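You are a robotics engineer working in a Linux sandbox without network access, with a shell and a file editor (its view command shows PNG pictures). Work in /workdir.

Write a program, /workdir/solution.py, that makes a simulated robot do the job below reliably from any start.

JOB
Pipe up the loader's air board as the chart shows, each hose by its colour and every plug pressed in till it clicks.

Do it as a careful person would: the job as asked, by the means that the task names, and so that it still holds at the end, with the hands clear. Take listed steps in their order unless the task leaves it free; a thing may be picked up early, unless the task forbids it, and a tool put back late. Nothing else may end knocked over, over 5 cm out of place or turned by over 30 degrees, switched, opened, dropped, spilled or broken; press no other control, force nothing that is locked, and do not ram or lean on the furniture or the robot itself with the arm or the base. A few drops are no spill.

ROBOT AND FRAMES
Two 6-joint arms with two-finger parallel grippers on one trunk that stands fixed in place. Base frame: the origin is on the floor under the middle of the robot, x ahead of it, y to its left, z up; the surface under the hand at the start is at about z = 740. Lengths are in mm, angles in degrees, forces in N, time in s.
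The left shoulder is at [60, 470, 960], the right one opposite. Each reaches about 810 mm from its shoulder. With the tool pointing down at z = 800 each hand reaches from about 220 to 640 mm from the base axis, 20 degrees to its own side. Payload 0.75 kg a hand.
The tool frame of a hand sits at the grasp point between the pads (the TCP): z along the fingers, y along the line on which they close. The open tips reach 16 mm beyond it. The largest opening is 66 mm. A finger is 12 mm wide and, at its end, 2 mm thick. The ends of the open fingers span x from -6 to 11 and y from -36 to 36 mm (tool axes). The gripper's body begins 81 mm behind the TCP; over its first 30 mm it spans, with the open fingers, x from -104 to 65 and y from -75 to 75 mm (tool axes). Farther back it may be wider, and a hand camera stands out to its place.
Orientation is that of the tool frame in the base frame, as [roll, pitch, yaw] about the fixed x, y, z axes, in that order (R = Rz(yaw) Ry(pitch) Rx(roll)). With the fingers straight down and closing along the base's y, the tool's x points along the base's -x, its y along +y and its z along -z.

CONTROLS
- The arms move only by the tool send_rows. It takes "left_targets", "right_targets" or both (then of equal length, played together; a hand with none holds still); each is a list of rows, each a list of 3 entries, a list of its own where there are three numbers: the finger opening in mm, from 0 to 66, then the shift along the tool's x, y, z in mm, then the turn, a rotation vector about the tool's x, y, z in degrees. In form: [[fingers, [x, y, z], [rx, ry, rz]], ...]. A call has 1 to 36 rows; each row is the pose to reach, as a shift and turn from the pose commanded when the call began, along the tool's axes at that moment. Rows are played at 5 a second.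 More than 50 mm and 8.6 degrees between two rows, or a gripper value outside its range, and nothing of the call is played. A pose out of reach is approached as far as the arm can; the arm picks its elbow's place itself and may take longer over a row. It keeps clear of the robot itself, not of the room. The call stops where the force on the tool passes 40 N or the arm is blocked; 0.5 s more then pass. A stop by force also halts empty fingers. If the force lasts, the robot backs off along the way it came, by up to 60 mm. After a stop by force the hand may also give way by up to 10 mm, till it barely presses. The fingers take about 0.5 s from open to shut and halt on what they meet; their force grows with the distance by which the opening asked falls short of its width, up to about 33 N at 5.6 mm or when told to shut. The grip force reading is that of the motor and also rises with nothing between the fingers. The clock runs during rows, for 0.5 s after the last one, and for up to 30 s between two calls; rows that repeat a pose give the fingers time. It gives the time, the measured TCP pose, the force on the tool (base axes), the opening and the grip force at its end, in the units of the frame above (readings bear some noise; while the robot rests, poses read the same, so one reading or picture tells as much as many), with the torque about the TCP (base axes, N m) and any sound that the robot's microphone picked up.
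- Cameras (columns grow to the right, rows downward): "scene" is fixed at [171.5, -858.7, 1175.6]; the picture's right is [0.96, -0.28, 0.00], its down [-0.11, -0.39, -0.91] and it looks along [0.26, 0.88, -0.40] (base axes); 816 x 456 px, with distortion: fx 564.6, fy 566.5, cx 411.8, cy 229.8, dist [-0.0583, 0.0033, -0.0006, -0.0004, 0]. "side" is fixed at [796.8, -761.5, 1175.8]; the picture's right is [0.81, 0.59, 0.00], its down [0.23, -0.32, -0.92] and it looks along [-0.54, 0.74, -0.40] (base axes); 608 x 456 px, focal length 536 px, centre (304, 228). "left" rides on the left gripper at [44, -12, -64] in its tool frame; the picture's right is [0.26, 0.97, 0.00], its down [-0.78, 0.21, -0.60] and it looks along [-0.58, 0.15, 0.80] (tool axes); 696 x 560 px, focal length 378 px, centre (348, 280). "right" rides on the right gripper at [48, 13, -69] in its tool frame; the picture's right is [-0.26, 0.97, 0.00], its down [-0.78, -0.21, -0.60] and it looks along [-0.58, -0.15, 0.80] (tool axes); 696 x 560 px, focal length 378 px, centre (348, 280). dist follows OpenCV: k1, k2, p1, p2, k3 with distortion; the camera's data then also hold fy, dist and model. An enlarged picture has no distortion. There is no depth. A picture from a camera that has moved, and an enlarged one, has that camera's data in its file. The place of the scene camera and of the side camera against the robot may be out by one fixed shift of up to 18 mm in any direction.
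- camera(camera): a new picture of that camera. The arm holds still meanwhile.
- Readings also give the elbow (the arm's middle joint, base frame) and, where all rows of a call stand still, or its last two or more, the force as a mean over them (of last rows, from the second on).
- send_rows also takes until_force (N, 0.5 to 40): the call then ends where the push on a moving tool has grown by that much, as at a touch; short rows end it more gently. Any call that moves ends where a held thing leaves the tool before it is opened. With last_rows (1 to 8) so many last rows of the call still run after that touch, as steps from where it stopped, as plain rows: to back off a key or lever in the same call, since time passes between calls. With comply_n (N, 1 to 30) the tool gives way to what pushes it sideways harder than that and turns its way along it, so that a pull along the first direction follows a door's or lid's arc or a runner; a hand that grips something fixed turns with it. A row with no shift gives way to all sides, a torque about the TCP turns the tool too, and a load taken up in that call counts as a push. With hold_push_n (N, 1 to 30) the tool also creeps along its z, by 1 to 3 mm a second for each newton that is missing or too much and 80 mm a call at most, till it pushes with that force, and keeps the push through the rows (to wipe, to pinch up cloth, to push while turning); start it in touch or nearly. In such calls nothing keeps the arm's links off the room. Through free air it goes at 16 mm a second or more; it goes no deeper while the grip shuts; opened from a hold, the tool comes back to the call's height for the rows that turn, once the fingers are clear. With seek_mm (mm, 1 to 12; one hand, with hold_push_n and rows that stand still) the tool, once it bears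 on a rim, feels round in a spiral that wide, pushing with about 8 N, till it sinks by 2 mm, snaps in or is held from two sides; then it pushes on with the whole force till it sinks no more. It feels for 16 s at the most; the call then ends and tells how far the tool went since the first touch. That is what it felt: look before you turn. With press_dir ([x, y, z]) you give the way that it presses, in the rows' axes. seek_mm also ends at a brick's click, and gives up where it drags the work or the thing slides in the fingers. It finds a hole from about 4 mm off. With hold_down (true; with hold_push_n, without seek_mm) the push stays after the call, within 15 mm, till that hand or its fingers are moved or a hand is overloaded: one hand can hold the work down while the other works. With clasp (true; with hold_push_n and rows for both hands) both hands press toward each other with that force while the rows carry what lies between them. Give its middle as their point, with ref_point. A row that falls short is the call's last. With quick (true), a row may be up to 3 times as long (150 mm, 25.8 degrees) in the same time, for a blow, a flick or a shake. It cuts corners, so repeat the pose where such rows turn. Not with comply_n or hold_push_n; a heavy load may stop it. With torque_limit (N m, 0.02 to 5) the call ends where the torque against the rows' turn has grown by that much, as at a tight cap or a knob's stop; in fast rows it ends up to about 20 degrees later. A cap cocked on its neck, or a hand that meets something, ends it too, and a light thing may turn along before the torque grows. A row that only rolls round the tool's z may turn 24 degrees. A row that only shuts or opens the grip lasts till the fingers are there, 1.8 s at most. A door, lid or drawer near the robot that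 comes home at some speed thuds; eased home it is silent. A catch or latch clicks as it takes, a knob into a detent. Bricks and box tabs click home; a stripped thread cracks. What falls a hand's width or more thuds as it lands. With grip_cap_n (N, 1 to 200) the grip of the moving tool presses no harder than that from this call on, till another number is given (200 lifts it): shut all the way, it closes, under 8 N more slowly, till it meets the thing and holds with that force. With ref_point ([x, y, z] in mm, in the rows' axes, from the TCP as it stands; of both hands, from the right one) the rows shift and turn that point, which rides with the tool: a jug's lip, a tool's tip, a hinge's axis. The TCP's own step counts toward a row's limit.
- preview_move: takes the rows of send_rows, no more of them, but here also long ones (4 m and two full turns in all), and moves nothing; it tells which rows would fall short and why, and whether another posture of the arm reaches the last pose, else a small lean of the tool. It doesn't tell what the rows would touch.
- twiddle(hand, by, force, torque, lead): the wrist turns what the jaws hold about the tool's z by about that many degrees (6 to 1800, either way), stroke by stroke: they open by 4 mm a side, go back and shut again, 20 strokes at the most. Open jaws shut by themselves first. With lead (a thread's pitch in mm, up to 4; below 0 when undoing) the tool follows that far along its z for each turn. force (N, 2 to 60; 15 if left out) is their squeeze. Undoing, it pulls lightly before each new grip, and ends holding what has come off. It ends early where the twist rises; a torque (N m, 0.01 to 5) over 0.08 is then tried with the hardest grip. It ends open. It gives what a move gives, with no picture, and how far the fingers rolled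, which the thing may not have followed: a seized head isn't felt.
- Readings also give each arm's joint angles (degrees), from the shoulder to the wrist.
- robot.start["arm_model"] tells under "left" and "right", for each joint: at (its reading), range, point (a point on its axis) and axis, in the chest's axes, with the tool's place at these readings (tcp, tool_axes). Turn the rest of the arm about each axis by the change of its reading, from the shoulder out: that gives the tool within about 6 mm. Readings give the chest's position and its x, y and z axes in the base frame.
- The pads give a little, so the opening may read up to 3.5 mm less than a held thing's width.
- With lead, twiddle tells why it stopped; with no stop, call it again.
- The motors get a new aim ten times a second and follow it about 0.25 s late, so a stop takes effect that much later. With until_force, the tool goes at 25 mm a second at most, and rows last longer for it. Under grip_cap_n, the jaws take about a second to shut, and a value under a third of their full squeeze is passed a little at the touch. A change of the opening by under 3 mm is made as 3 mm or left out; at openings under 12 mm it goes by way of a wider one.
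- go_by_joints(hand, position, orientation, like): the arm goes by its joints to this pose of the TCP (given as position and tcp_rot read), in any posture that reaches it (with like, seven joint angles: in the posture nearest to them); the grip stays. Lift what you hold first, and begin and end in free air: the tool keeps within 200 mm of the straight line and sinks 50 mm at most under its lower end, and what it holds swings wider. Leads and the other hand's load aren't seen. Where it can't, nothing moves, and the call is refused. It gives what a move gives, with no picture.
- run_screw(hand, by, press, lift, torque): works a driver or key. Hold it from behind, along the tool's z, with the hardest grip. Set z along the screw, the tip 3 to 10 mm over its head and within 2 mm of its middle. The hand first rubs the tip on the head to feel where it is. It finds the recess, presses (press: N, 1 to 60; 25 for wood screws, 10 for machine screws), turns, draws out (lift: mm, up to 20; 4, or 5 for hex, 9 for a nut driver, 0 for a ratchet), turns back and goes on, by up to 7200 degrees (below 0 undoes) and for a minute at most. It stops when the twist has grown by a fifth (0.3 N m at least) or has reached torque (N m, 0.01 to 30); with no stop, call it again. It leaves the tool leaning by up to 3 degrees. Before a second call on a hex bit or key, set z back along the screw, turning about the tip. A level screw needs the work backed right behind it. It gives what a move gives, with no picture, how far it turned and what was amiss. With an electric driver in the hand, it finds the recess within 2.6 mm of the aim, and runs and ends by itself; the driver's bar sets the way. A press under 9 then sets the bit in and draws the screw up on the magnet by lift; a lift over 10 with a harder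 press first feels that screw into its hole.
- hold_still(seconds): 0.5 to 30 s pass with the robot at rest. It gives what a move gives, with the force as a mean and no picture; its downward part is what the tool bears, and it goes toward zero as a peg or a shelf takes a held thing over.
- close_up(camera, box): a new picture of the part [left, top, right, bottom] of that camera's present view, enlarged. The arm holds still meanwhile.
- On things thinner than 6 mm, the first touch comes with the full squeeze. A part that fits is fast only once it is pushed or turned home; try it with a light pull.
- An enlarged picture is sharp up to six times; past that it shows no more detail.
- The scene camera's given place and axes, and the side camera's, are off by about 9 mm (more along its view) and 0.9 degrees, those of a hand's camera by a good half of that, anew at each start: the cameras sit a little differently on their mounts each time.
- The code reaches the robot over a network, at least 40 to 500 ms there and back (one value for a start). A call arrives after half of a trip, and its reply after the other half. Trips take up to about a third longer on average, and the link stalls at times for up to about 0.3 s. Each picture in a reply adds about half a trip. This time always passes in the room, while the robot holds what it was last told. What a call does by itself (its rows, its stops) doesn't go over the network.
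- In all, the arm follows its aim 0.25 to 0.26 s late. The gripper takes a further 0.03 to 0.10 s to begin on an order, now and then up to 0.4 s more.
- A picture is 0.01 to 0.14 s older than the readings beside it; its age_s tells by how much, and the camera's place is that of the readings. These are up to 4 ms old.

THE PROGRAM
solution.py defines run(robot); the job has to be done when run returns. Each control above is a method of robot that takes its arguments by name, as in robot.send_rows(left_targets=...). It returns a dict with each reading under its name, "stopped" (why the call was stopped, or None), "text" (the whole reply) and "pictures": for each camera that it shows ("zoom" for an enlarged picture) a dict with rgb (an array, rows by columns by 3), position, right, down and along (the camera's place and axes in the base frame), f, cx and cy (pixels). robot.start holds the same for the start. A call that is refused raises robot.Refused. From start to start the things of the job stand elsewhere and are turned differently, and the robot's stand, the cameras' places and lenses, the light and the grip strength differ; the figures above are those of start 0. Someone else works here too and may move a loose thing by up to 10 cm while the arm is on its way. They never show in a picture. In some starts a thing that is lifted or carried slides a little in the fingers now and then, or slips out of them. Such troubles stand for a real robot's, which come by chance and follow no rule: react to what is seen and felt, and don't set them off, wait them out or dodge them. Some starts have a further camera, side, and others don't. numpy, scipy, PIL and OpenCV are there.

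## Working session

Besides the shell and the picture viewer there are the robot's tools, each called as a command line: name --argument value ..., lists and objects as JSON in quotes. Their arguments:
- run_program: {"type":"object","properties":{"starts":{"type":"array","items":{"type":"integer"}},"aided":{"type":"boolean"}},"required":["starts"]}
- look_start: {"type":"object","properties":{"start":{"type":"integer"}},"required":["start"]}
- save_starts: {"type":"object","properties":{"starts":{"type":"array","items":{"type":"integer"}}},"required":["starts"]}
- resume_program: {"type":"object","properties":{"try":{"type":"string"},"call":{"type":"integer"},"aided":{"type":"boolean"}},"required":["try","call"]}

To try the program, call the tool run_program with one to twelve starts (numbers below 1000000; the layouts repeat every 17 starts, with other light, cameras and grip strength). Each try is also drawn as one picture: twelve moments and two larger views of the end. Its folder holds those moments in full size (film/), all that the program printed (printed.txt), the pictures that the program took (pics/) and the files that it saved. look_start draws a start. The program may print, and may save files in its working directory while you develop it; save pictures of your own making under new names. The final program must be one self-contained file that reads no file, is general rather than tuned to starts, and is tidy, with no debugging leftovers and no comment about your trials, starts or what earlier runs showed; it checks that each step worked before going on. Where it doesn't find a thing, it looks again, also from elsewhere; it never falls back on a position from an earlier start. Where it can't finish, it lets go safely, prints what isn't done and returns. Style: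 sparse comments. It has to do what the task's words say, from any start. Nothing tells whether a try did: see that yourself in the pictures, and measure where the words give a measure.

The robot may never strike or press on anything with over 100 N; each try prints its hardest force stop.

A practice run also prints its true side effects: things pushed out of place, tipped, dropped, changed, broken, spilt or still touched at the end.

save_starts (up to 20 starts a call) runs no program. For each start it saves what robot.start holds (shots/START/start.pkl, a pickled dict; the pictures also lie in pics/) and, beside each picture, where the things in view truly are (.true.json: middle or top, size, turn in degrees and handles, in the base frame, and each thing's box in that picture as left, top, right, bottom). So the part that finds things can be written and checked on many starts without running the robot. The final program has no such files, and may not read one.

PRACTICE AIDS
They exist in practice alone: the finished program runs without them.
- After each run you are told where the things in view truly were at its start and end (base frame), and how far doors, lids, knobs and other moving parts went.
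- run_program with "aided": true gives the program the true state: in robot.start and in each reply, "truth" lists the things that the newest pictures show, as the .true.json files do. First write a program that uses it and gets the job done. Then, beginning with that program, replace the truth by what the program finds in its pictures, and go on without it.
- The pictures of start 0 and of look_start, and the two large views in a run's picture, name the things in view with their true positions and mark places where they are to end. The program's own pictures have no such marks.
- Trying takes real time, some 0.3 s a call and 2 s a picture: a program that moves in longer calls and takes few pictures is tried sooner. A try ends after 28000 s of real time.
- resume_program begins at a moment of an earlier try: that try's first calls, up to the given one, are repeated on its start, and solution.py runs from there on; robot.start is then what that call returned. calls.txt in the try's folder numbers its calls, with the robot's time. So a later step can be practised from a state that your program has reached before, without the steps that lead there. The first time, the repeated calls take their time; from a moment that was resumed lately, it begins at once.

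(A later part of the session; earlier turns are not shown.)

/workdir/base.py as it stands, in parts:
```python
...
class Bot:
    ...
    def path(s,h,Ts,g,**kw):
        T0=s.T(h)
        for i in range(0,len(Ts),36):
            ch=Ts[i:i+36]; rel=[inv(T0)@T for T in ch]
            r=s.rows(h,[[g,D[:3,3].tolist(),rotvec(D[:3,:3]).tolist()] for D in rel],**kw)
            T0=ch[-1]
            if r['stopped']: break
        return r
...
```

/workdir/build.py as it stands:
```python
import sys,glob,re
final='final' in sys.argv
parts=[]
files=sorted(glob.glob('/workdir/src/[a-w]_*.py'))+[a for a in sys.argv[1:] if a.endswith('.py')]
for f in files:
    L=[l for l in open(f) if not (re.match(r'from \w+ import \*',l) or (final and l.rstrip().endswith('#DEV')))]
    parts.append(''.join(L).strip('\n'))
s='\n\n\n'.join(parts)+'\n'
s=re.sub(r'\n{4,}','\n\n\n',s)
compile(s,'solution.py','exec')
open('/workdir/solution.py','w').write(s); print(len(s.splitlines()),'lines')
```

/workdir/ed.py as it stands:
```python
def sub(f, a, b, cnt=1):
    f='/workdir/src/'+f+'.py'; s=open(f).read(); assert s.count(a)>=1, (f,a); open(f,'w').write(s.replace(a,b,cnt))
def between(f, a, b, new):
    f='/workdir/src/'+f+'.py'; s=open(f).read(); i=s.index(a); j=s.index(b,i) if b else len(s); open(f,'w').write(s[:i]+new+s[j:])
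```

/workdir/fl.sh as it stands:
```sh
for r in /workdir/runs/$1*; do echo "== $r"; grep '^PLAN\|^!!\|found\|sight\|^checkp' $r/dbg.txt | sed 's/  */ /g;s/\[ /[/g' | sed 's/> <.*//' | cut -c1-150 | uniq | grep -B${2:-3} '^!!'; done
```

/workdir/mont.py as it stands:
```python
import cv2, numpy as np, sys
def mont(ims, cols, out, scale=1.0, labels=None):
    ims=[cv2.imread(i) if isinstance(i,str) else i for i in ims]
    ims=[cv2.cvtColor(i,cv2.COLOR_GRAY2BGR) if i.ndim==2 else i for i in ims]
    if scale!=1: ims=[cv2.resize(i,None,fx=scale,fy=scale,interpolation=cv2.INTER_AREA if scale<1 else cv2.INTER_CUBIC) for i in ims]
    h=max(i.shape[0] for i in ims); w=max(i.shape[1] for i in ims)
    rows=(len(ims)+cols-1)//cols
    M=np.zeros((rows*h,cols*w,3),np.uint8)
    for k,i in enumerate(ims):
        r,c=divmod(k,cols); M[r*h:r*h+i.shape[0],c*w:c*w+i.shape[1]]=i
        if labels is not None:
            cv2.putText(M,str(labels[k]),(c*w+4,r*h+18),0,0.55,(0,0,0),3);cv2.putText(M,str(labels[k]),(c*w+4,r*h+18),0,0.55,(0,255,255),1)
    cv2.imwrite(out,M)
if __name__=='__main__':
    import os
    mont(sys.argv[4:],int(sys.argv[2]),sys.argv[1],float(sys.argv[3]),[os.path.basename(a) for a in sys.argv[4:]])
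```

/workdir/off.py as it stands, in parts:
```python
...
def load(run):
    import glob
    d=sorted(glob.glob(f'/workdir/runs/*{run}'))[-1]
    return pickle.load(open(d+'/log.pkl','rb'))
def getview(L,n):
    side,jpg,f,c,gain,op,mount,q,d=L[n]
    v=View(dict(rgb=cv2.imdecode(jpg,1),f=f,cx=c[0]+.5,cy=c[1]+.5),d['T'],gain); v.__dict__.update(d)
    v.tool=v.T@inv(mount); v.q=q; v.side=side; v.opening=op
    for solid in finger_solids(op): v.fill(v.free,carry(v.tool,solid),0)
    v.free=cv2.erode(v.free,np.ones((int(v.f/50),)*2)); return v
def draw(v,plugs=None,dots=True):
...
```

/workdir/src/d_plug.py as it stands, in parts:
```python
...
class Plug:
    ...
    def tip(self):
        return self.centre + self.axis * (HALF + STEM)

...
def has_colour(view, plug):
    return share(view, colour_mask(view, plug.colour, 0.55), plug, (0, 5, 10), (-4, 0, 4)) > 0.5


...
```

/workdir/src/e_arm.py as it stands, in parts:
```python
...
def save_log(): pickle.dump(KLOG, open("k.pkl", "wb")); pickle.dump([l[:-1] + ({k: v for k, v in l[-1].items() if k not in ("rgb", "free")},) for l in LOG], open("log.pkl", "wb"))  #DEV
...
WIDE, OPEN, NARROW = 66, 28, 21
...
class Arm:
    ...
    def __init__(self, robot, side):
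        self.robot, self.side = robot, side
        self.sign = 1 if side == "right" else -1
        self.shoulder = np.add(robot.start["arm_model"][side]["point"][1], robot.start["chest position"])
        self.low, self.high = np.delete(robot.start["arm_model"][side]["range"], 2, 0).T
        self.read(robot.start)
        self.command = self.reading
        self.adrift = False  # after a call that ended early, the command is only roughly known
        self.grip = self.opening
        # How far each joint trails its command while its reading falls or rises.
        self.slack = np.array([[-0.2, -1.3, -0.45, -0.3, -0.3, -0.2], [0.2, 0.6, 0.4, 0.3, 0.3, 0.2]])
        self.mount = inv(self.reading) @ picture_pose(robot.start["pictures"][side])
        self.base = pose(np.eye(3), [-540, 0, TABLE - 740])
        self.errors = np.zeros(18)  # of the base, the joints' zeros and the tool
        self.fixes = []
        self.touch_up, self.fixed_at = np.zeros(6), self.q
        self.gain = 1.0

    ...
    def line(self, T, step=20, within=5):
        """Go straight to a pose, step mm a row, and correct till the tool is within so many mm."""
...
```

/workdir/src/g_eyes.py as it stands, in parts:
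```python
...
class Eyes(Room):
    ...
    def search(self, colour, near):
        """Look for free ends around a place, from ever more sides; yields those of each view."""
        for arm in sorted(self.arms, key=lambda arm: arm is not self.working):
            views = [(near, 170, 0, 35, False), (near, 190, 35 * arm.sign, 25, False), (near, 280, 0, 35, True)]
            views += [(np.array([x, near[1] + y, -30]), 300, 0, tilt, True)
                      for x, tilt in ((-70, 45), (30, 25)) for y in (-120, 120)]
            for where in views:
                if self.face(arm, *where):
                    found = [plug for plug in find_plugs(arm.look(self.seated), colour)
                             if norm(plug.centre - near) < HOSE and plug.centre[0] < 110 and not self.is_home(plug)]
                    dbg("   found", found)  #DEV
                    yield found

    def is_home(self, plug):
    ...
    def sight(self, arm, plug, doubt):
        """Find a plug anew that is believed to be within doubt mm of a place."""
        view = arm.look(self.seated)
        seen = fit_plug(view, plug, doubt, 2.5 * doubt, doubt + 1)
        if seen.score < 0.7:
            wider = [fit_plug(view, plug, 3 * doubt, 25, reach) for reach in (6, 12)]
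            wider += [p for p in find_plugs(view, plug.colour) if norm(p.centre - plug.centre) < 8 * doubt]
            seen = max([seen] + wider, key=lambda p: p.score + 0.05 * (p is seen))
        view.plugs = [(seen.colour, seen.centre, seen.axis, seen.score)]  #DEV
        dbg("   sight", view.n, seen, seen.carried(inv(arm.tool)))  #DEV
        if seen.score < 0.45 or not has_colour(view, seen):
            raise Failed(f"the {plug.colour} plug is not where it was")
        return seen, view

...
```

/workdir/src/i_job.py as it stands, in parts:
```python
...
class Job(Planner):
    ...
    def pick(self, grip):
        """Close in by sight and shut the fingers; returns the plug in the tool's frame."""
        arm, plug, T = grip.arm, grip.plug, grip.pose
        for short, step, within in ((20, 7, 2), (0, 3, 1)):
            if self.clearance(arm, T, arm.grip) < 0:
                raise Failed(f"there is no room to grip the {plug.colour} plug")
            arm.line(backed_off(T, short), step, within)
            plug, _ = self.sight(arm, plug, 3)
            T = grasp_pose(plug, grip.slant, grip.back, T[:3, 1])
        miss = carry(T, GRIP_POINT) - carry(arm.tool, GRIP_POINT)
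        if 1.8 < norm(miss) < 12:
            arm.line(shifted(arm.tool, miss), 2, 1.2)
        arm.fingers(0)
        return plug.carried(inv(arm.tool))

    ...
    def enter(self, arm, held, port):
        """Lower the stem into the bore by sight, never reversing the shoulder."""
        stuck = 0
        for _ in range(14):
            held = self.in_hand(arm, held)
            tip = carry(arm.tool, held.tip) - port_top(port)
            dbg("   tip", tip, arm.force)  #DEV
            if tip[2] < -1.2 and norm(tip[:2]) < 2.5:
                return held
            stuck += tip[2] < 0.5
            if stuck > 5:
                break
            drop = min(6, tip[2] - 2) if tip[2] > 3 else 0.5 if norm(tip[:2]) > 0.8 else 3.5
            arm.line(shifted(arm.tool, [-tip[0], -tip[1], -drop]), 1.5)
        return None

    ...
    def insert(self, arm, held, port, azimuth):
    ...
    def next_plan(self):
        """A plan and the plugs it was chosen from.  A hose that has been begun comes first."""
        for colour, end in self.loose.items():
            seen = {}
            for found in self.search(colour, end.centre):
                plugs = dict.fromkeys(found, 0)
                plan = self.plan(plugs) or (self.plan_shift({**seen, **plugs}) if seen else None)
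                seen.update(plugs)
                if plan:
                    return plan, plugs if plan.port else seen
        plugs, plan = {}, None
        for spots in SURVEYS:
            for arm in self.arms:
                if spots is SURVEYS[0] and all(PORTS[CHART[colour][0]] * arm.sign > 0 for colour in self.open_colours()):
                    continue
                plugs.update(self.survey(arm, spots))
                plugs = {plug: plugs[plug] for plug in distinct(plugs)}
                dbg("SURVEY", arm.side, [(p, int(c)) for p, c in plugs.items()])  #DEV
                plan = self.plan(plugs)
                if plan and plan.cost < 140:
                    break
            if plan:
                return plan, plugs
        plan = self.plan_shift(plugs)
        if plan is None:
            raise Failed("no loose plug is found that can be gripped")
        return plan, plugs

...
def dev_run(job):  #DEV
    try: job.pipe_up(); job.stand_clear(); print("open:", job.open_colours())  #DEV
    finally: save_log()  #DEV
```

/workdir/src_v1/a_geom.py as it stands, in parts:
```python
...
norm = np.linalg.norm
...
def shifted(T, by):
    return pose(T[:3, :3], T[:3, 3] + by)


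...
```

View /workdir/tmp/a.png

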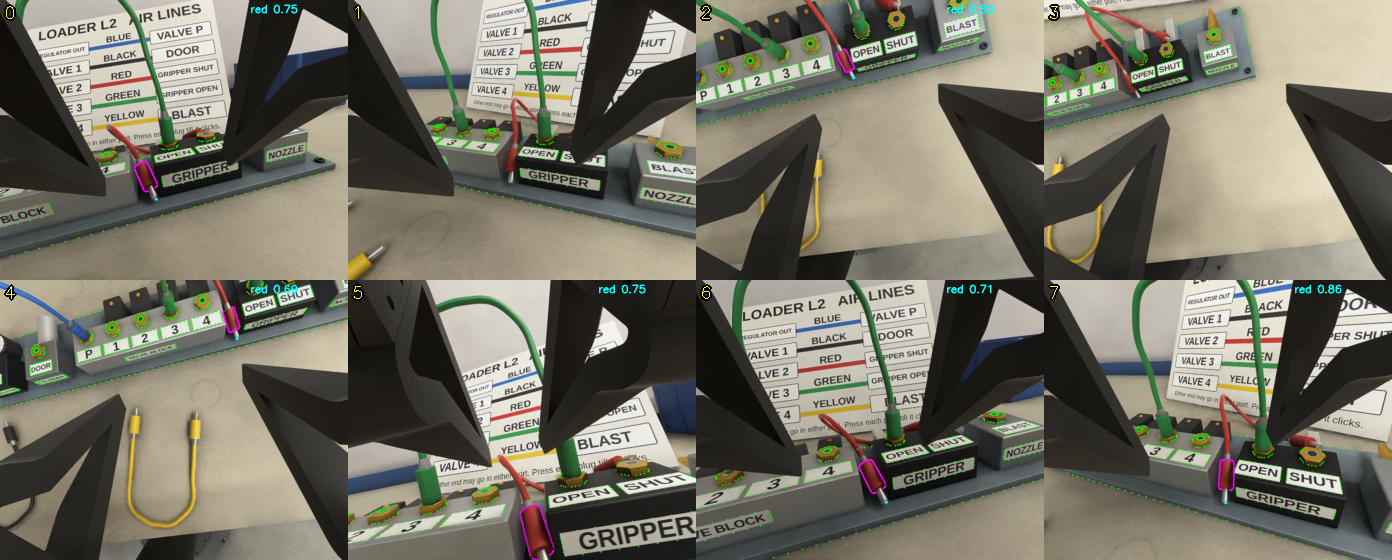

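run_program --starts '[6,7,8,10,11,12]'

```text
start 6: the program crashed; ended at 0 s after 1 calls; force stops 0; side effects: none; picture: runs/023_start6/film.png
truly, at the start (base frame, mm): blue air hose middle [258.0, 136.0, 744.0]; blue hose plug middle [361.0, 161.0, 747.0], turned -103.0 degrees; blue hose plug middle [339.0, 67.0, 747.0], turned -103.0 degrees; black air hose middle [378.0, 345.0, 744.0]; black hose plug middle [484.0, 334.0, 747.0], turned -123.0 degrees; black hose plug middle [432.0, 253.0, 747.0], turned -123.0 degrees; red air hose middle [238.0, -201.0, 744.0]; red hose plug middle [317.0, -131.0, 747.0], turned -75.0 degrees; red hose plug middle [342.0, -223.0, 747.0], turned -75.0 degrees; green air hose middle [324.0, -398.0, 744.0]; green hose plug middle [427.0, -372.0, 747.0], turned -103.0 degrees; green hose plug middle [406.0, -466.0, 747.0], turned -102.0 degrees; yellow air hose middle [307.0, -87.0, 747.0]; yellow hose plug middle [408.0, -43.0, 747.0], turned -102.0 degrees; yellow hose plug middle [389.0, -137.0, 747.0], turned -101.0 degrees; hose chart middle [757.0, 62.0, 873.0], turned -81.0 degrees
truly, at the end (base frame, mm): blue air hose middle [258.0, 136.0, 744.0]; blue hose plug middle [361.0, 161.0, 747.0], turned -103.0 degrees; blue hose plug middle [339.0, 67.0, 747.0], turned -103.0 degrees; black air hose middle [378.0, 345.0, 744.0]; black hose plug middle [484.0, 334.0, 747.0], turned -123.0 degrees; black hose plug middle [432.0, 253.0, 747.0], turned -123.0 degrees; red air hose middle [238.0, -201.0, 744.0]; red hose plug middle [317.0, -131.0, 747.0], turned -75.0 degrees; red hose plug middle [342.0, -223.0, 747.0], turned -75.0 degrees; green air hose middle [324.0, -398.0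, 744.0]; green hose plug middle [427.0, -372.0, 747.0], turned -103.0 degrees; green hose plug middle [406.0, -466.0, 747.0], turned -102.0 degrees; yellow air hose middle [307.0, -87.0, 747.0]; yellow hose plug middle [408.0, -43.0, 747.0], turned -102.0 degrees; yellow hose plug middle [389.0, -137.0, 747.0], turned -101.0 degrees; hose chart middle [757.0, 62.0, 873.0], turned -81.0 degrees
Traceback (most recent call last):
  File "solution.py", line 1473, in run
    return dev_run(job)  #DEV
  File "solution.py", line 1482, in dev_run
    try: job.pipe_up(); job.stand_clear(); print("open:", job.open_colours())  #DEV
         ~~~~~~~~~~~^^
  File "solution.py", line 1444, in pipe_up
    self.calibrate(arm)
    ~~~~~~~~~~~~~~^^^^^
  File "solution.py", line 1019, in calibrate
    self.face(arm, np.array([x, side * y, TABLE]), 340, 0, 35, True)
    ~~~~~~~~~^^^^^^^^^^^^^^^^^^^^^^^^^^^^^^^^^^^^^^^^^^^^^^^^^^^^^^^
  File "solution.py", line 984, in face
    self.travel(arm, q)
    ~~~~~~~~~~~^^^^^^^^
  File "solution.py", line 944, in travel
    self.park(next(other for other in self.arms if other is not arm))
    ~~~~~~~~~^^^^^^^^^^^^^^^^^^^^^^^^^^^^^^^^^^^^^^^^^^^^^^^^^^^^^^^^
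  File "solution.py", line 971, in park
    self.travel(arm, PARKED)
    ~~~~~~~~~~~^^^^^^^^^^^^^
  File "solution.py", line 967, in travel
    arm.swing(*route)
    ~~~~~~~~~^^^^^^^^
  File "solution.py", line 702, in swing
    stopped = self.follow(joint_path(self.q, q), 1)["stopped"]
              ~~~~~~~~~~~^^^^^^^^^^^^^^^^^^^^^^^^^^
  File "solution.py", line 653, in follow
    reply = self.send(commands[1:] + commands[-1:] * rest, **options)
  File "solution.py", line 625, in send
    reply = self.robot.send_rows(**{self.side + "_targets": rows}, **options)
  File "solution.py", line 495, in call
    Counted.n += 1; return getattr(self.r, k)(**kw)  #DEV
                           ~~~~~~~~~~~~~~~~~~^^^^^^
Refused: 66.1 is not a number from 0 to 66

start 7: the program crashed; ended at 0 s after 1 calls; force stops 0; side effects: none; picture: runs/023_start7/film.png
truly, at the start (base frame, mm): blue air hose middle [305.0, 213.0, 744.0]; blue hose plug middle [411.0, 215.0, 747.0], turned -116.0 degrees; blue hose plug middle [369.0, 128.0, 747.0], turned -116.0 degrees; black air hose middle [357.0, 424.0, 744.0]; black hose plug middle [462.0, 422.0, 747.0], turned -118.0 degrees; black hose plug middle [418.0, 338.0, 747.0], turned -118.0 degrees; red air hose middle [279.0, -99.0, 744.0]; red hose plug middle [385.0, -94.0, 747.0], turned -114.0 degrees; red hose plug middle [346.0, -181.0, 747.0], turned -114.0 degrees; green air hose middle [248.0, -233.0, 744.0]; green hose plug middle [353.0, -243.0, 747.0], turned -122.0 degrees; green hose plug middle [303.0, -324.0, 747.0], turned -122.0 degrees; yellow air hose middle [321.0, 18.0, 744.0]; yellow hose plug middle [407.0, 80.0, 747.0], turned -81.0 degrees; yellow hose plug middle [422.0,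 -15.0, 747.0], turned -81.0 degrees
truly, at the end (base frame, mm): blue air hose middle [305.0, 213.0, 744.0]; blue hose plug middle [411.0, 215.0, 747.0], turned -116.0 degrees; blue hose plug middle [369.0, 128.0, 747.0], turned -116.0 degrees; black air hose middle [357.0, 424.0, 744.0]; black hose plug middle [462.0, 422.0, 747.0], turned -118.0 degrees; black hose plug middle [418.0, 338.0, 747.0], turned -118.0 degrees; red air hose middle [279.0, -99.0, 744.0]; red hose plug middle [385.0, -94.0, 747.0], turned -114.0 degrees; red hose plug middle [346.0, -181.0, 747.0], turned -114.0 degrees; green air hose middle [248.0, -233.0, 744.0]; green hose plug middle [353.0, -243.0, 747.0], turned -122.0 degrees; green hose plug middle [303.0, -324.0, 747.0], turned -122.0 degrees; yellow air hose middle [321.0, 18.0, 744.0]; yellow hose plug middle [407.0, 80.0, 747.0], turned -81.0 degrees; yellow hose plug middle [422.0, -15.0, 747.0], turned -81.0 degrees
Traceback (most recent call last):
  File "solution.py", line 1473, in run
    return dev_run(job)  #DEV
  File "solution.py", line 1482, in dev_run
    try: job.pipe_up(); job.stand_clear(); print("open:", job.open_colours())  #DEV
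         ~~~~~~~~~~~^^
  File "solution.py", line 1444, in pipe_up
    self.calibrate(arm)
    ~~~~~~~~~~~~~~^^^^^
  File "solution.py", line 1019, in calibrate
    self.face(arm, np.array([x, side * y, TABLE]), 340, 0, 35, True)
    ~~~~~~~~~^^^^^^^^^^^^^^^^^^^^^^^^^^^^^^^^^^^^^^^^^^^^^^^^^^^^^^^
  File "solution.py", line 984, in face
    self.travel(arm, q)
    ~~~~~~~~~~~^^^^^^^^
  File "solution.py", line 944, in travel
    self.park(next(other for other in self.arms if other is not arm))
    ~~~~~~~~~^^^^^^^^^^^^^^^^^^^^^^^^^^^^^^^^^^^^^^^^^^^^^^^^^^^^^^^^
  File "solution.py", line 971, in park
    self.travel(arm, PARKED)
    ~~~~~~~~~~~^^^^^^^^^^^^^
  File "solution.py", line 967, in travel
    arm.swing(*route)
    ~~~~~~~~~^^^^^^^^
  File "solution.py", line 702, in swing
    stopped = self.follow(joint_path(self.q, q), 1)["stopped"]
              ~~~~~~~~~~~^^^^^^^^^^^^^^^^^^^^^^^^^^
  File "solution.py", line 653, in follow
    reply = self.send(commands[1:] + commands[-1:] * rest, **options)
  File "solution.py", line 625, in send
    reply = self.robot.send_rows(**{self.side + "_targets": rows}, **options)
  File "solution.py", line 495, in call
    Counted.n += 1; return getattr(self.r, k)(**kw)  #DEV
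                           ~~~~~~~~~~~~~~~~~~^^^^^^
Refused: 66.1 is not a number from 0 to 66

start 8: the program crashed; ended at 0 s after 1 calls; force stops 0; side effects: none; picture: runs/023_start8/film.png
truly, at the start (base frame, mm): blue air hose middle [255.0, 38.0, 745.0]; blue hose plug middle [353.0, 76.0, 747.0], turned -95.0 degrees; blue hose plug middle [345.0, -15.0, 748.0], turned -93.0 degrees; black air hose middle [317.0, 130.0, 744.0]; black hose plug middle [392.0, 197.0, 747.0], turned -70.0 degrees; black hose plug middle [425.0, 107.0, 747.0], turned -70.0 degrees; red air hose middle [243.0, -218.0, 744.0]; red hose plug middle [323.0, -148.0, 747.0], turned -76.0 degrees; red hose plug middle [347.0, -241.0, 747.0], turned -76.0 degrees; green air hose middle [329.0, -411.0, 744.0]; green hose plug middle [429.0, -377.0, 747.0], turned -98.0 degrees; green hose plug middle [416.0, -472.0, 747.0], turned -98.0 degrees; yellow air hose middle [342.0, -47.0, 744.0]; yellow hose plug middle [438.0, -1.0, 747.0], turned -91.0 degrees; yellow hose plug middle [436.0, -97.0, 747.0], turned -91.0 degrees
truly, at the end (base frame, mm): blue air hose middle [255.0, 38.0, 745.0]; blue hose plug middle [353.0, 76.0, 747.0], turned -95.0 degrees; blue hose plug middle [345.0, -15.0, 748.0], turned -93.0 degrees; black air hose middle [317.0, 130.0, 744.0]; black hose plug middle [392.0, 197.0, 747.0], turned -70.0 degrees; black hose plug middle [425.0, 107.0, 747.0], turned -70.0 degrees; red air hose middle [243.0, -218.0, 744.0]; red hose plug middle [323.0, -148.0, 747.0], turned -76.0 degrees; red hose plug middle [347.0, -241.0, 747.0], turned -76.0 degrees; green air hose middle [329.0, -411.0, 744.0]; green hose plug middle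 [429.0, -377.0, 747.0], turned -98.0 degrees; green hose plug middle [416.0, -472.0, 747.0], turned -98.0 degrees; yellow air hose middle [342.0, -47.0, 744.0]; yellow hose plug middle [438.0, -1.0, 747.0], turned -91.0 degrees; yellow hose plug middle [436.0, -97.0, 747.0], turned -91.0 degrees
Traceback (most recent call last):
  File "solution.py", line 1473, in run
    return dev_run(job)  #DEV
  File "solution.py", line 1482, in dev_run
    try: job.pipe_up(); job.stand_clear(); print("open:", job.open_colours())  #DEV
         ~~~~~~~~~~~^^
  File "solution.py", line 1444, in pipe_up
    self.calibrate(arm)
    ~~~~~~~~~~~~~~^^^^^
  File "solution.py", line 1019, in calibrate
    self.face(arm, np.array([x, side * y, TABLE]), 340, 0, 35, True)
    ~~~~~~~~~^^^^^^^^^^^^^^^^^^^^^^^^^^^^^^^^^^^^^^^^^^^^^^^^^^^^^^^
  File "solution.py", line 984, in face
    self.travel(arm, q)
    ~~~~~~~~~~~^^^^^^^^
  File "solution.py", line 944, in travel
    self.park(next(other for other in self.arms if other is not arm))
    ~~~~~~~~~^^^^^^^^^^^^^^^^^^^^^^^^^^^^^^^^^^^^^^^^^^^^^^^^^^^^^^^^
  File "solution.py", line 971, in park
    self.travel(arm, PARKED)
    ~~~~~~~~~~~^^^^^^^^^^^^^
  File "solution.py", line 967, in travel
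    arm.swing(*route)
    ~~~~~~~~~^^^^^^^^
  File "solution.py", line 702, in swing
    stopped = self.follow(joint_path(self.q, q), 1)["stopped"]
              ~~~~~~~~~~~^^^^^^^^^^^^^^^^^^^^^^^^^^
  File "solution.py", line 653, in follow
    reply = self.send(commands[1:] + commands[-1:] * rest, **options)
  File "solution.py", line 625, in send
    reply = self.robot.send_rows(**{self.side + "_targets": rows}, **options)
  File "solution.py", line 495, in call
    Counted.n += 1; return getattr(self.r, k)(**kw)  #DEV
                           ~~~~~~~~~~~~~~~~~~^^^^^^
Refused: 66.1 is not a number from 0 to 66

start 10: the program ran to its end; ended at 1319 s after 608 calls; force stops 1, the hardest at 44 N; side effects: none; picture: runs/023_start10/film.png
truly, at the start (base frame, mm): blue air hose middle [264.0, 121.0, 745.0]; blue hose plug middle [370.0, 142.0, 747.0], turned -107.0 degrees; blue hose plug middle [337.0, 39.0, 748.0], turned -113.0 degrees; black air hose middle [301.0, 314.0, 744.0]; black hose plug middle [406.0, 327.0, 747.0], turned -110.0 degrees; black hose plug middle [374.0, 236.0, 747.0], turned -110.0 degrees; red air hose middle [286.0, -214.0, 744.0]; red hose plug middle [361.0, -139.0, 747.0], turned -72.0 degrees; red hose plug middle [391.0, -231.0, 747.0], turned -72.0 degrees; green air hose middle [282.0, -404.0, 744.0]; green hose plug middle [370.0, -345.0, 747.0], turned -84.0 degrees; green hose plug middle [381.0, -441.0, 747.0], turned -83.0 degrees; yellow air hose middle [322.0, 21.0, 744.0]; yellow hose plug middle [410.0, 80.0, 747.0], turned -83.0 degrees; yellow hose plug middle [421.0, -16.0, 747.0], turned -83.0 degrees
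truly, at the end (base frame, mm): blue air hose middle [539.0, 130.0, 891.0]; blue hose plug middle [535.0, 40.0, 804.0], turned 101.0 degrees; blue hose plug middle [535.0, 220.0, 804.0], turned 102.0 degrees; black air hose middle [538.0, 59.0, 896.0]; black hose plug middle [535.0, -5.0, 804.0], turned 43.0 degrees; black hose plug middle [535.0, 125.0, 804.0], turned 44.0 degrees; red air hose middle [539.0, -155.0, 885.0]; red hose plug middle [535.0, -50.0, 804.0], turned 57.0 degrees; red hose plug middle [535.0, -255.0, 804.0], turned 56.0 degrees; green air hose middle [528.0, -153.0, 897.0]; green hose plug middle [534.0, -210.0, 804.0], turned 104.0 degrees; green hose plug middle [535.0, -95.0, 804.0], turned 103.0 degrees; yellow air hose middle [546.0, -236.0, 888.0]; yellow hose plug middle [535.0, -330.0, 804.0], turned 71.0 degrees; yellow hose plug middle [535.0, -140.0, 804.0], turned 66.0 degrees
Setback: a move was stopped.
Setback: the blue plug is not where it was.
Setback: a move was stopped.
open: []

start 11: the program ran to its end; ended at 1229 s after 612 calls; force stops 0; side effects: none; picture: runs/023_start11/film.png
truly, at the start (base frame, mm): blue air hose middle [271.0, 155.0, 744.0]; blue hose plug middle [376.0, 171.0, 747.0], turned -108.0 degrees; blue hose plug middle [345.0, 80.0, 747.0], turned -108.0 degrees; black air hose middle [261.0, 263.0, 744.0]; black hose plug middle [345.0, 328.0, 747.0], turned -79.0 degrees; black hose plug middle [363.0, 234.0, 747.0], turned -79.0 degrees; red air hose middle [281.0, -164.0, 744.0]; red hose plug middle [386.0, -149.0, 747.0], turned -109.0 degrees; red hose plug middle [355.0, -240.0, 747.0], turned -109.0 degrees; green air hose middle [244.0, -342.0,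 744.0]; green hose plug middle [333.0, -285.0, 747.0], turned -84.0 degrees; green hose plug middle [343.0, -380.0, 747.0], turned -84.0 degrees; yellow air hose middle [310.0, -36.0, 744.0]; yellow hose plug middle [390.0, 34.0, 747.0], turned -75.0 degrees; yellow hose plug middle [414.0, -59.0, 747.0], turned -75.0 degrees
truly, at the end (base frame, mm): blue air hose middle [544.0, 129.0, 887.0]; blue hose plug middle [535.0, 220.0, 804.0], turned 132.0 degrees; blue hose plug middle [535.0, 41.0, 804.0], turned 135.0 degrees; black air hose middle [532.0, 61.0, 896.0]; black hose plug middle [535.0, -5.0, 804.0], turned 50.0 degrees; black hose plug middle [535.0, 125.0, 804.0], turned 60.0 degrees; red air hose middle [540.0, -150.0, 886.0]; red hose plug middle [535.0, -254.0, 804.0], turned 127.0 degrees; red hose plug middle [535.0, -50.0, 804.0], turned 117.0 degrees; green air hose middle [518.0, -164.0, 886.0]; green hose plug middle [535.0, -95.0, 804.0], turned 70.0 degrees; green hose plug middle [535.0, -210.0, 804.0], turned 51.0 degrees; yellow air hose middle [547.0, -232.0, 888.0]; yellow hose plug middle [535.0, -329.0, 804.0], turned 131.0 degrees; yellow hose plug middle [535.0, -140.0, 804.0], turned 110.0 degrees
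open: []

start 12: the program ran to its end; ended at 1263 s after 613 calls; force stops 0; side effects: none; picture: runs/023_start12/film.png
truly, at the start (base frame, mm): blue air hose middle [270.0, -21.0, 744.0]; blue hose plug middle [351.0, 48.0, 747.0], turned -75.0 degrees; blue hose plug middle [372.0, -40.0, 747.0], turned -73.0 degrees; black air hose middle [238.0, 116.0, 744.0]; black hose plug middle [314.0, 189.0, 747.0], turned -73.0 degrees; black hose plug middle [342.0, 98.0, 747.0], turned -73.0 degrees; red air hose middle [290.0, -313.0, 744.0]; red hose plug middle [366.0, -240.0, 747.0], turned -73.0 degrees; red hose plug middle [394.0, -332.0, 747.0], turned -73.0 degrees; green air hose middle [236.0, -424.0, 744.0]; green hose plug middle [340.0, -407.0, 747.0], turned -108.0 degrees; green hose plug middle [311.0, -499.0, 747.0], turned -107.0 degrees; yellow air hose middle [303.0, -46.0, 746.0]; yellow hose plug middle [409.0, -17.0, 747.0], turned -102.0 degrees; yellow hose plug middle [378.0, -129.0, 748.0], turned -112.0 degrees; hose chart middle [773.0, -83.0, 873.0], turned -91.0 degrees
truly, at the end (base frame, mm): blue air hose middle [542.0, 27.0, 891.0]; blue hose plug middle [535.0, -60.0, 804.0], turned 64.0 degrees; blue hose plug middle [535.0, 119.0, 804.0], turned 40.0 degrees; black air hose middle [536.0, -40.0, 896.0]; black hose plug middle [535.0, -105.0, 804.0], turned 76.0 degrees; black hose plug middle [535.0, 25.0, 804.0], turned 68.0 degrees; red air hose middle [539.0, -252.0, 886.0]; red hose plug middle [535.0, -355.0, 804.0], turned 131.0 degrees; red hose plug middle [535.0, -151.0, 804.0], turned 119.0 degrees; green air hose middle [535.0, -253.0, 897.0]; green hose plug middle [535.0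, -310.0, 804.0], turned 87.0 degrees; green hose plug middle [535.0, -195.0, 804.0], turned 105.0 degrees; yellow air hose middle [545.0, -333.0, 888.0]; yellow hose plug middle [535.0, -430.0, 804.0], turned 134.0 degrees; yellow hose plug middle [535.0, -240.0, 804.0], turned 109.0 degrees
Setback: the blue plug is not where it was.
open: []
```

```bash
cd /workdir; python3 - <<'EOF'
from ed import *
sub('e_arm','self.grip = self.opening','self.grip = WIDE')
sub('i_job','    finally: save_log()','    except Exception: import traceback; print("CRASH", traceback.format_exc()[-500:])  #DEV\n    finally: save_log()')
EOF
python3 build.py; sh fl.sh 023_start10 4; sh fl.sh 023_start12 3;  grep -h INSPECT runs/023_start1*/dbg.txt | tr -d "' " | tr '\n' ' '
```

```text
1484 lines
== /workdir/runs/023_start10
 sight 74 <blue [-170.6 66.3 -44.3] [99 -11 3] 0.86
 sight 75 <blue [-171. 66.3 -44. ] [99 -11 -1] 0.91
 sight 76 <blue [-170.9 66.4 -43.9] [99 -11 0] 0.89
 sight 77 <blue [-170.7 66.2 -43.9] [99 -11 0] 0.90
!! stop stopped in row 10 (left hand): the held thing left the tool; the commanded pose is now the measured one
!! FAILED a move was stopped
checkpoint 275
 found [<blue [-161.8 69.2 -44.3] [100 -3 -1] 0.90>, <blue [-166.3 188.5 -44.5] [98 19 -1] 0.87>, <blue [-110.3 175.5 39.1] [28 -96 -4] 0.72>]
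PLAN left <blue [-110.3 175.5 39.1] [28 -96 -4] 0.72> cost 10 slant 55 port OUT az -40 2 [-52.6 -73.4 -42.9] [14.1 52.4 68.5 63.9 95.7 128.7]
!! renew command
 sight 79 <blue [-112.4 175.5 43. ] [37 -84 -40] 0.11
!! FAILED the blue plug is not where it was
--
 sight 130 <red [-0.1 -0.5 26. ] [-2 1 -100] 0.91
 sight 131 <red [0.3 0. 25.5] [-2 1 -100] 0.91
checkpoint 464
PLAN right <green [-156.4 -391.2 -44.2] [99 12 1] 0.88> cost 232 slant 63 port OPEN az -35 2 [47. -3.9 -88.2] [12.9 4.3 153.4 57.2 -9.6 123.7]
!! stop out of reach
 sight 143 <green [-155.8 -391.3 -45.4] [99 11 1] 0.84
 sight 144 <green [-156.2 -391.3 -44.3] [99 11 -1] 0.88
 sight 145 <green [-155.8 -391.6 -44.6] [99 11 0] 0.87
!! stop stopped in row 3 (right hand): the force on the tool passed its limit at 44 N (the readings are from after the stop); th
!! FAILED a move was stopped
checkpoint 510
!! renew command
== /workdir/runs/023_start12
 sight 93 <blue [-62.1 228.1 -25.7] [22 20 -96] 0.79
 sight 94 <blue [-62.9 228.3 -25.4] [22 20 -96] 0.85
 sight 95 <blue [-62.9 229.1 -25.2] [21 19 -96] 0.83
!! FAILED the blue plug is not where it was
--
 sight 166 <black [1.3 46.1 25.9] [-3 -3 -100] 0.85
 sight 167 <black [1.2 46.2 26. ] [-1 -3 -100] 0.85
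 sight 168 <black [1.4 46.2 25.8] [-4 -3 -100] 0.85
!! retry insertion
INSPECT169DOOR{BLAST,SHUT,OPEN,4,3} INSPECT1703{BLAST} INSPECT171BLASTset() INSPECT170DOOR{SHUT,OPEN,4,3,BLAST} INSPECT1713{BLAST} INSPECT172BLAST{BLAST} INSPECT173BLASTset() INSPECT172DOOR{4,SHUT,3,OPEN,BLAST} INSPECT1733set() 
```

```bash
cd /workdir && cat > sq.sh <<'EOF'
sed 's/  */ /g;s/\[ /[/g; s/(the readings.*//; s/{.stopped.*/STOP/' | cut -c1-${1:-130}
EOF
grep -A22 'PLAN right <green \[-156.4' runs/023_start10/dbg.txt | sh sq.sh; echo; grep -B1 -A6 'sight 95' runs/023_start12/dbg.txt | sh sq.sh; echo; grep -B60 'retry ins' runs/023_start12/dbg.txt | grep tip | sh sq.sh | tr '\n' ';'; cat > tmp/t.py <<'EOF'
import sys; sys.path.insert(0,'/workdir')
from off import *
ims=[];lab=[]
for a in sys.argv[1:]:
    if '_' in a: L=load(a)
    else: ims.append(draw(getview(L,int(a)))); lab.append(a)
mont(ims,min(len(ims),4 if len(ims)>6 or len(ims)==4 else 3),'/workdir/tmp/a.png',.5 if len(ims)>3 else .65,lab)
EOF
cp tmp/t.py vw.py; python3 vw.py 023_start10 78 145 023_start12 94 95
```

```text
PLAN right <green [-156.4 -391.2 -44.2] [99 12 1] 0.88> cost 232 slant 63 port OPEN az -35 2 [47. -3.9 -88.2] [12.9 4.3 153.4 57.2
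 route 1 76
 reply 1075.1 STOP
!! stop out of reach
 swing right [12.9 4.3 153.4 57.2 -9.6 123.7] [-0.1 0.9 0.2 -2.2 -0.7 2.6]
 look 143 right met 0.00 [0. 0. 0. -0. 0. -0.]
 sight 143 <green [-155.8 -391.3 -45.4] [99 11 1] 0.84> <green [8.2 -2.2 61.9] [89 -1 45] 0.84>
 follow 1080.5 5 [-1 1 -1 -1 -1 1] [2 59 10 -11 -10 49] [-2.4 -0.5 -3.2]
 follow 1082.0 1 [-1 -1 -1 -1 1 1] [4 56 -1 82 1 -34] [-2. -0.7 -3. ]
 follow 1083.4 1 [-1 -1 0 -1 0 1] [-5 54 -9 -173 -34 222] [0.6 0.3 -1.8]
 look 144 right met 0.00 [0. 0. 0. -0. 0. -0.]
 sight 144 <green [-156.2 -391.3 -44.3] [99 11 -1] 0.88> <green [3.7 0.3 31.2] [88 -1 47] 0.88>
 follow 1086.3 6 [-1 1 -1 -1 -1 1] [0 -9 37 -22 -17 19] [-2.1 -0.5 -0.2]
 follow 1087.8 1 [0 1 -1 1 1 -1] [1 -11 24 52 8 -65] [-2. -0.5 -0.3]
 follow 1089.2 1 [0 1 -1 -1 -1 1] [-9 -4 24 -48 4 33] [-1.7 -0.4 -0.4]
 look 145 right met 0.00 [-0. 0. 0. -0. 0. -0.]
 sight 145 <green [-155.8 -391.6 -44.6] [99 11 0] 0.87> <green [5.9 0.2 14.1] [90 0 44] 0.87>
 follow 1091.3 2 [-1 0 -1 1 1 -1] [7 0 4 110 34 -114] [-1.7 -0.1 -0.8]
 reply 1092.5 STOP
!! stop stopped in row 3 (right hand): the force on the tool passed its limit at 44 N 
 follow 1092.5 1 [-1 0 -1 -1 -1 1] [10 -14 3 154 52 -175] [-1.8 -0. -0.3]
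!! FAILED a move was stopped
 follow 1095.2 7 [1 -1 1 1 1 -1] [11 -63 -27 -522 -1 528] [5.7 2.9 5.2]

 look 95 left met 0.63 [0. -0.3 0.1 -0.1 -0.1 -0. ]
 sight 95 <blue [-62.9 229.1 -25.2] [21 19 -96] 0.83> <blue [3.5 0.1 12.7] [82 0 57] 0.83>
!! FAILED the blue plug is not where it was
 follow 715.7 7 [1 -1 1 1 -1 1] [5 -1 -29 47 18 -55] [0.7 -1.1 0.8]
checkpoint 343
 swing left [58.6 35.8 91.4 -48.5 42.9 89.9] [-0.2 0.1 0. 0.2 -0.1 0. ]
 look 96 left met 0.75 [0.1 0.1 -0.1 0. -0. -0. ]
 found [<blue [-62.7 228.8 -25.6] [16 22 -96] 0.67>]

 tip [0.6 -1.2 12. ] [-11.6 -11.4 4.5]; tip [-0.6 0.7 5.2] [-10.1 -12. 5. ]; tip [0.6 2. 3.8] [-6. -4.8 4.7]; tip [-0.8 -0.2 1.4] [10.1 13.7 -7.6]; tip [0.2 -0.4 1.9] [-10.1 -10.6 3.5]; tip [0.5 0. -1. ] [-7.4 -8.3 5.8]; tip [0.5 0.3 -0.9] [-6.2 -6.4 9.5]; tip [0.6 0.3 -1. ] [-4.1 -2.5 10.1]; tip [0.5 0.3 -1. ] [-5.5 -4.6 11.8]; tip [0.8 0.4 -1. ] [-7.9 -7. 14.2]; tip [0.2 0.3 -1.2] [6.4 7.4 -4.7];
```

View /workdir/tmp/a.png

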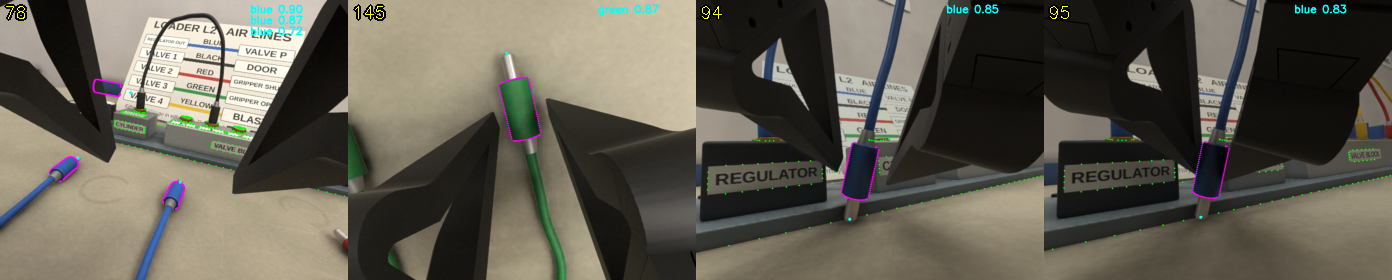

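```bash
cd /workdir && python3 - <<'EOF'
from ed import *
f='g_eyes'
sub(f,'if seen.score < 0.45 or not has_colour(view, seen):','if seen.score < (0.45 if has_colour(view, seen) else 0.68):')
sub(f,'''yields those of each view."""
''','''yields those of each view."""
        earlier = []
''')
sub(f,'''                    yield found
''','''                    # What seems to hang in the air may be background, unless two views agree on it.
                    yield [plug for plug in found if plug.centre[2] < -12
                           or any(norm(plug.centre - other.centre) < 20 for other in earlier)]
                    earlier += found
''')
f='i_job'
sub(f,'((20, 7, 2), (0, 3, 1))','((20, 7, 2), (0.5, 3, 1.5))')
sub(f,'''        if 1.8 < norm(miss) < 12:
            arm.line(shifted(arm.tool, miss), 2, 1.2)''','''        miss -= plug.axis * np.clip(miss @ plug.axis, -2, 2)
        if 1.8 < norm(miss) < 12:
            arm.line(shifted(arm.tool, miss), 2, 1.5)''')
sub(f,'if tip[2] < -1.2 and','if tip[2] < 0.2 * min(stuck, 3) - 1.2 and')
sub(f,'plugs = dict.fromkeys(found, 0)','plugs = {plug: 100 * (1 - plug.score) for plug in found}')
EOF
python3 build.py; ls runs/023_start11/film | tr '\n' ' '; python3 -c "
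import cv2,glob,numpy as np
f=sorted(glob.glob('runs/023_start11/film/*'))
im=[cv2.imread(a) for a in f[7:13]]
from mont import mont
mont([cv2.resize(i,(816,456)) for i in im],3,'tmp/a.png',.6,[a[-14:] for a in f[7:13]])"; grep '^PLAN' runs/023_start11/dbg.txt | sh sq.sh 170 | tail -4
```

```text
1489 lines
00_0s.png 01_50s.png 02_93s.png 03_146s.png 04_207s.png 05_292s.png 06_410s.png 07_571s.png 08_792s.png 09_926s.png 10_1084s.png 11_1229s.png PLAN right <black [-57.5 116.1 -26.1] [0 22 -97] 0.64> cost 15 slant 55 port 1 az 5 2 [80. 29.5 -52.2] [64.8 51.9 77.4 -87.6 37.4 132.4]
PLAN right <green [-205. -235.3 -44.2] [99 10 0] 0.87> cost -75 slant 90 port None az 0 2 [-0. -0. -100.] [34.4 13.9 125.5 0.6 41.3 -148.9]
PLAN right <green [-163. -326.8 -44.7] [91 -42 -1] 0.76> cost 66 slant 63 port OPEN az -35 2 [40.6 -18.8 -89.4] [35.2 10.1 142.2 -59.8 27.2 -62.8]
PLAN right <green [-57.5 -210.1 -27.2] [-2 31 -95] 0.56> cost 6 slant 55 port 3 az 0 2 [79.1 1.9 -61.2] [43. 25.1 132.5 59.7 -37. 0.2]
```

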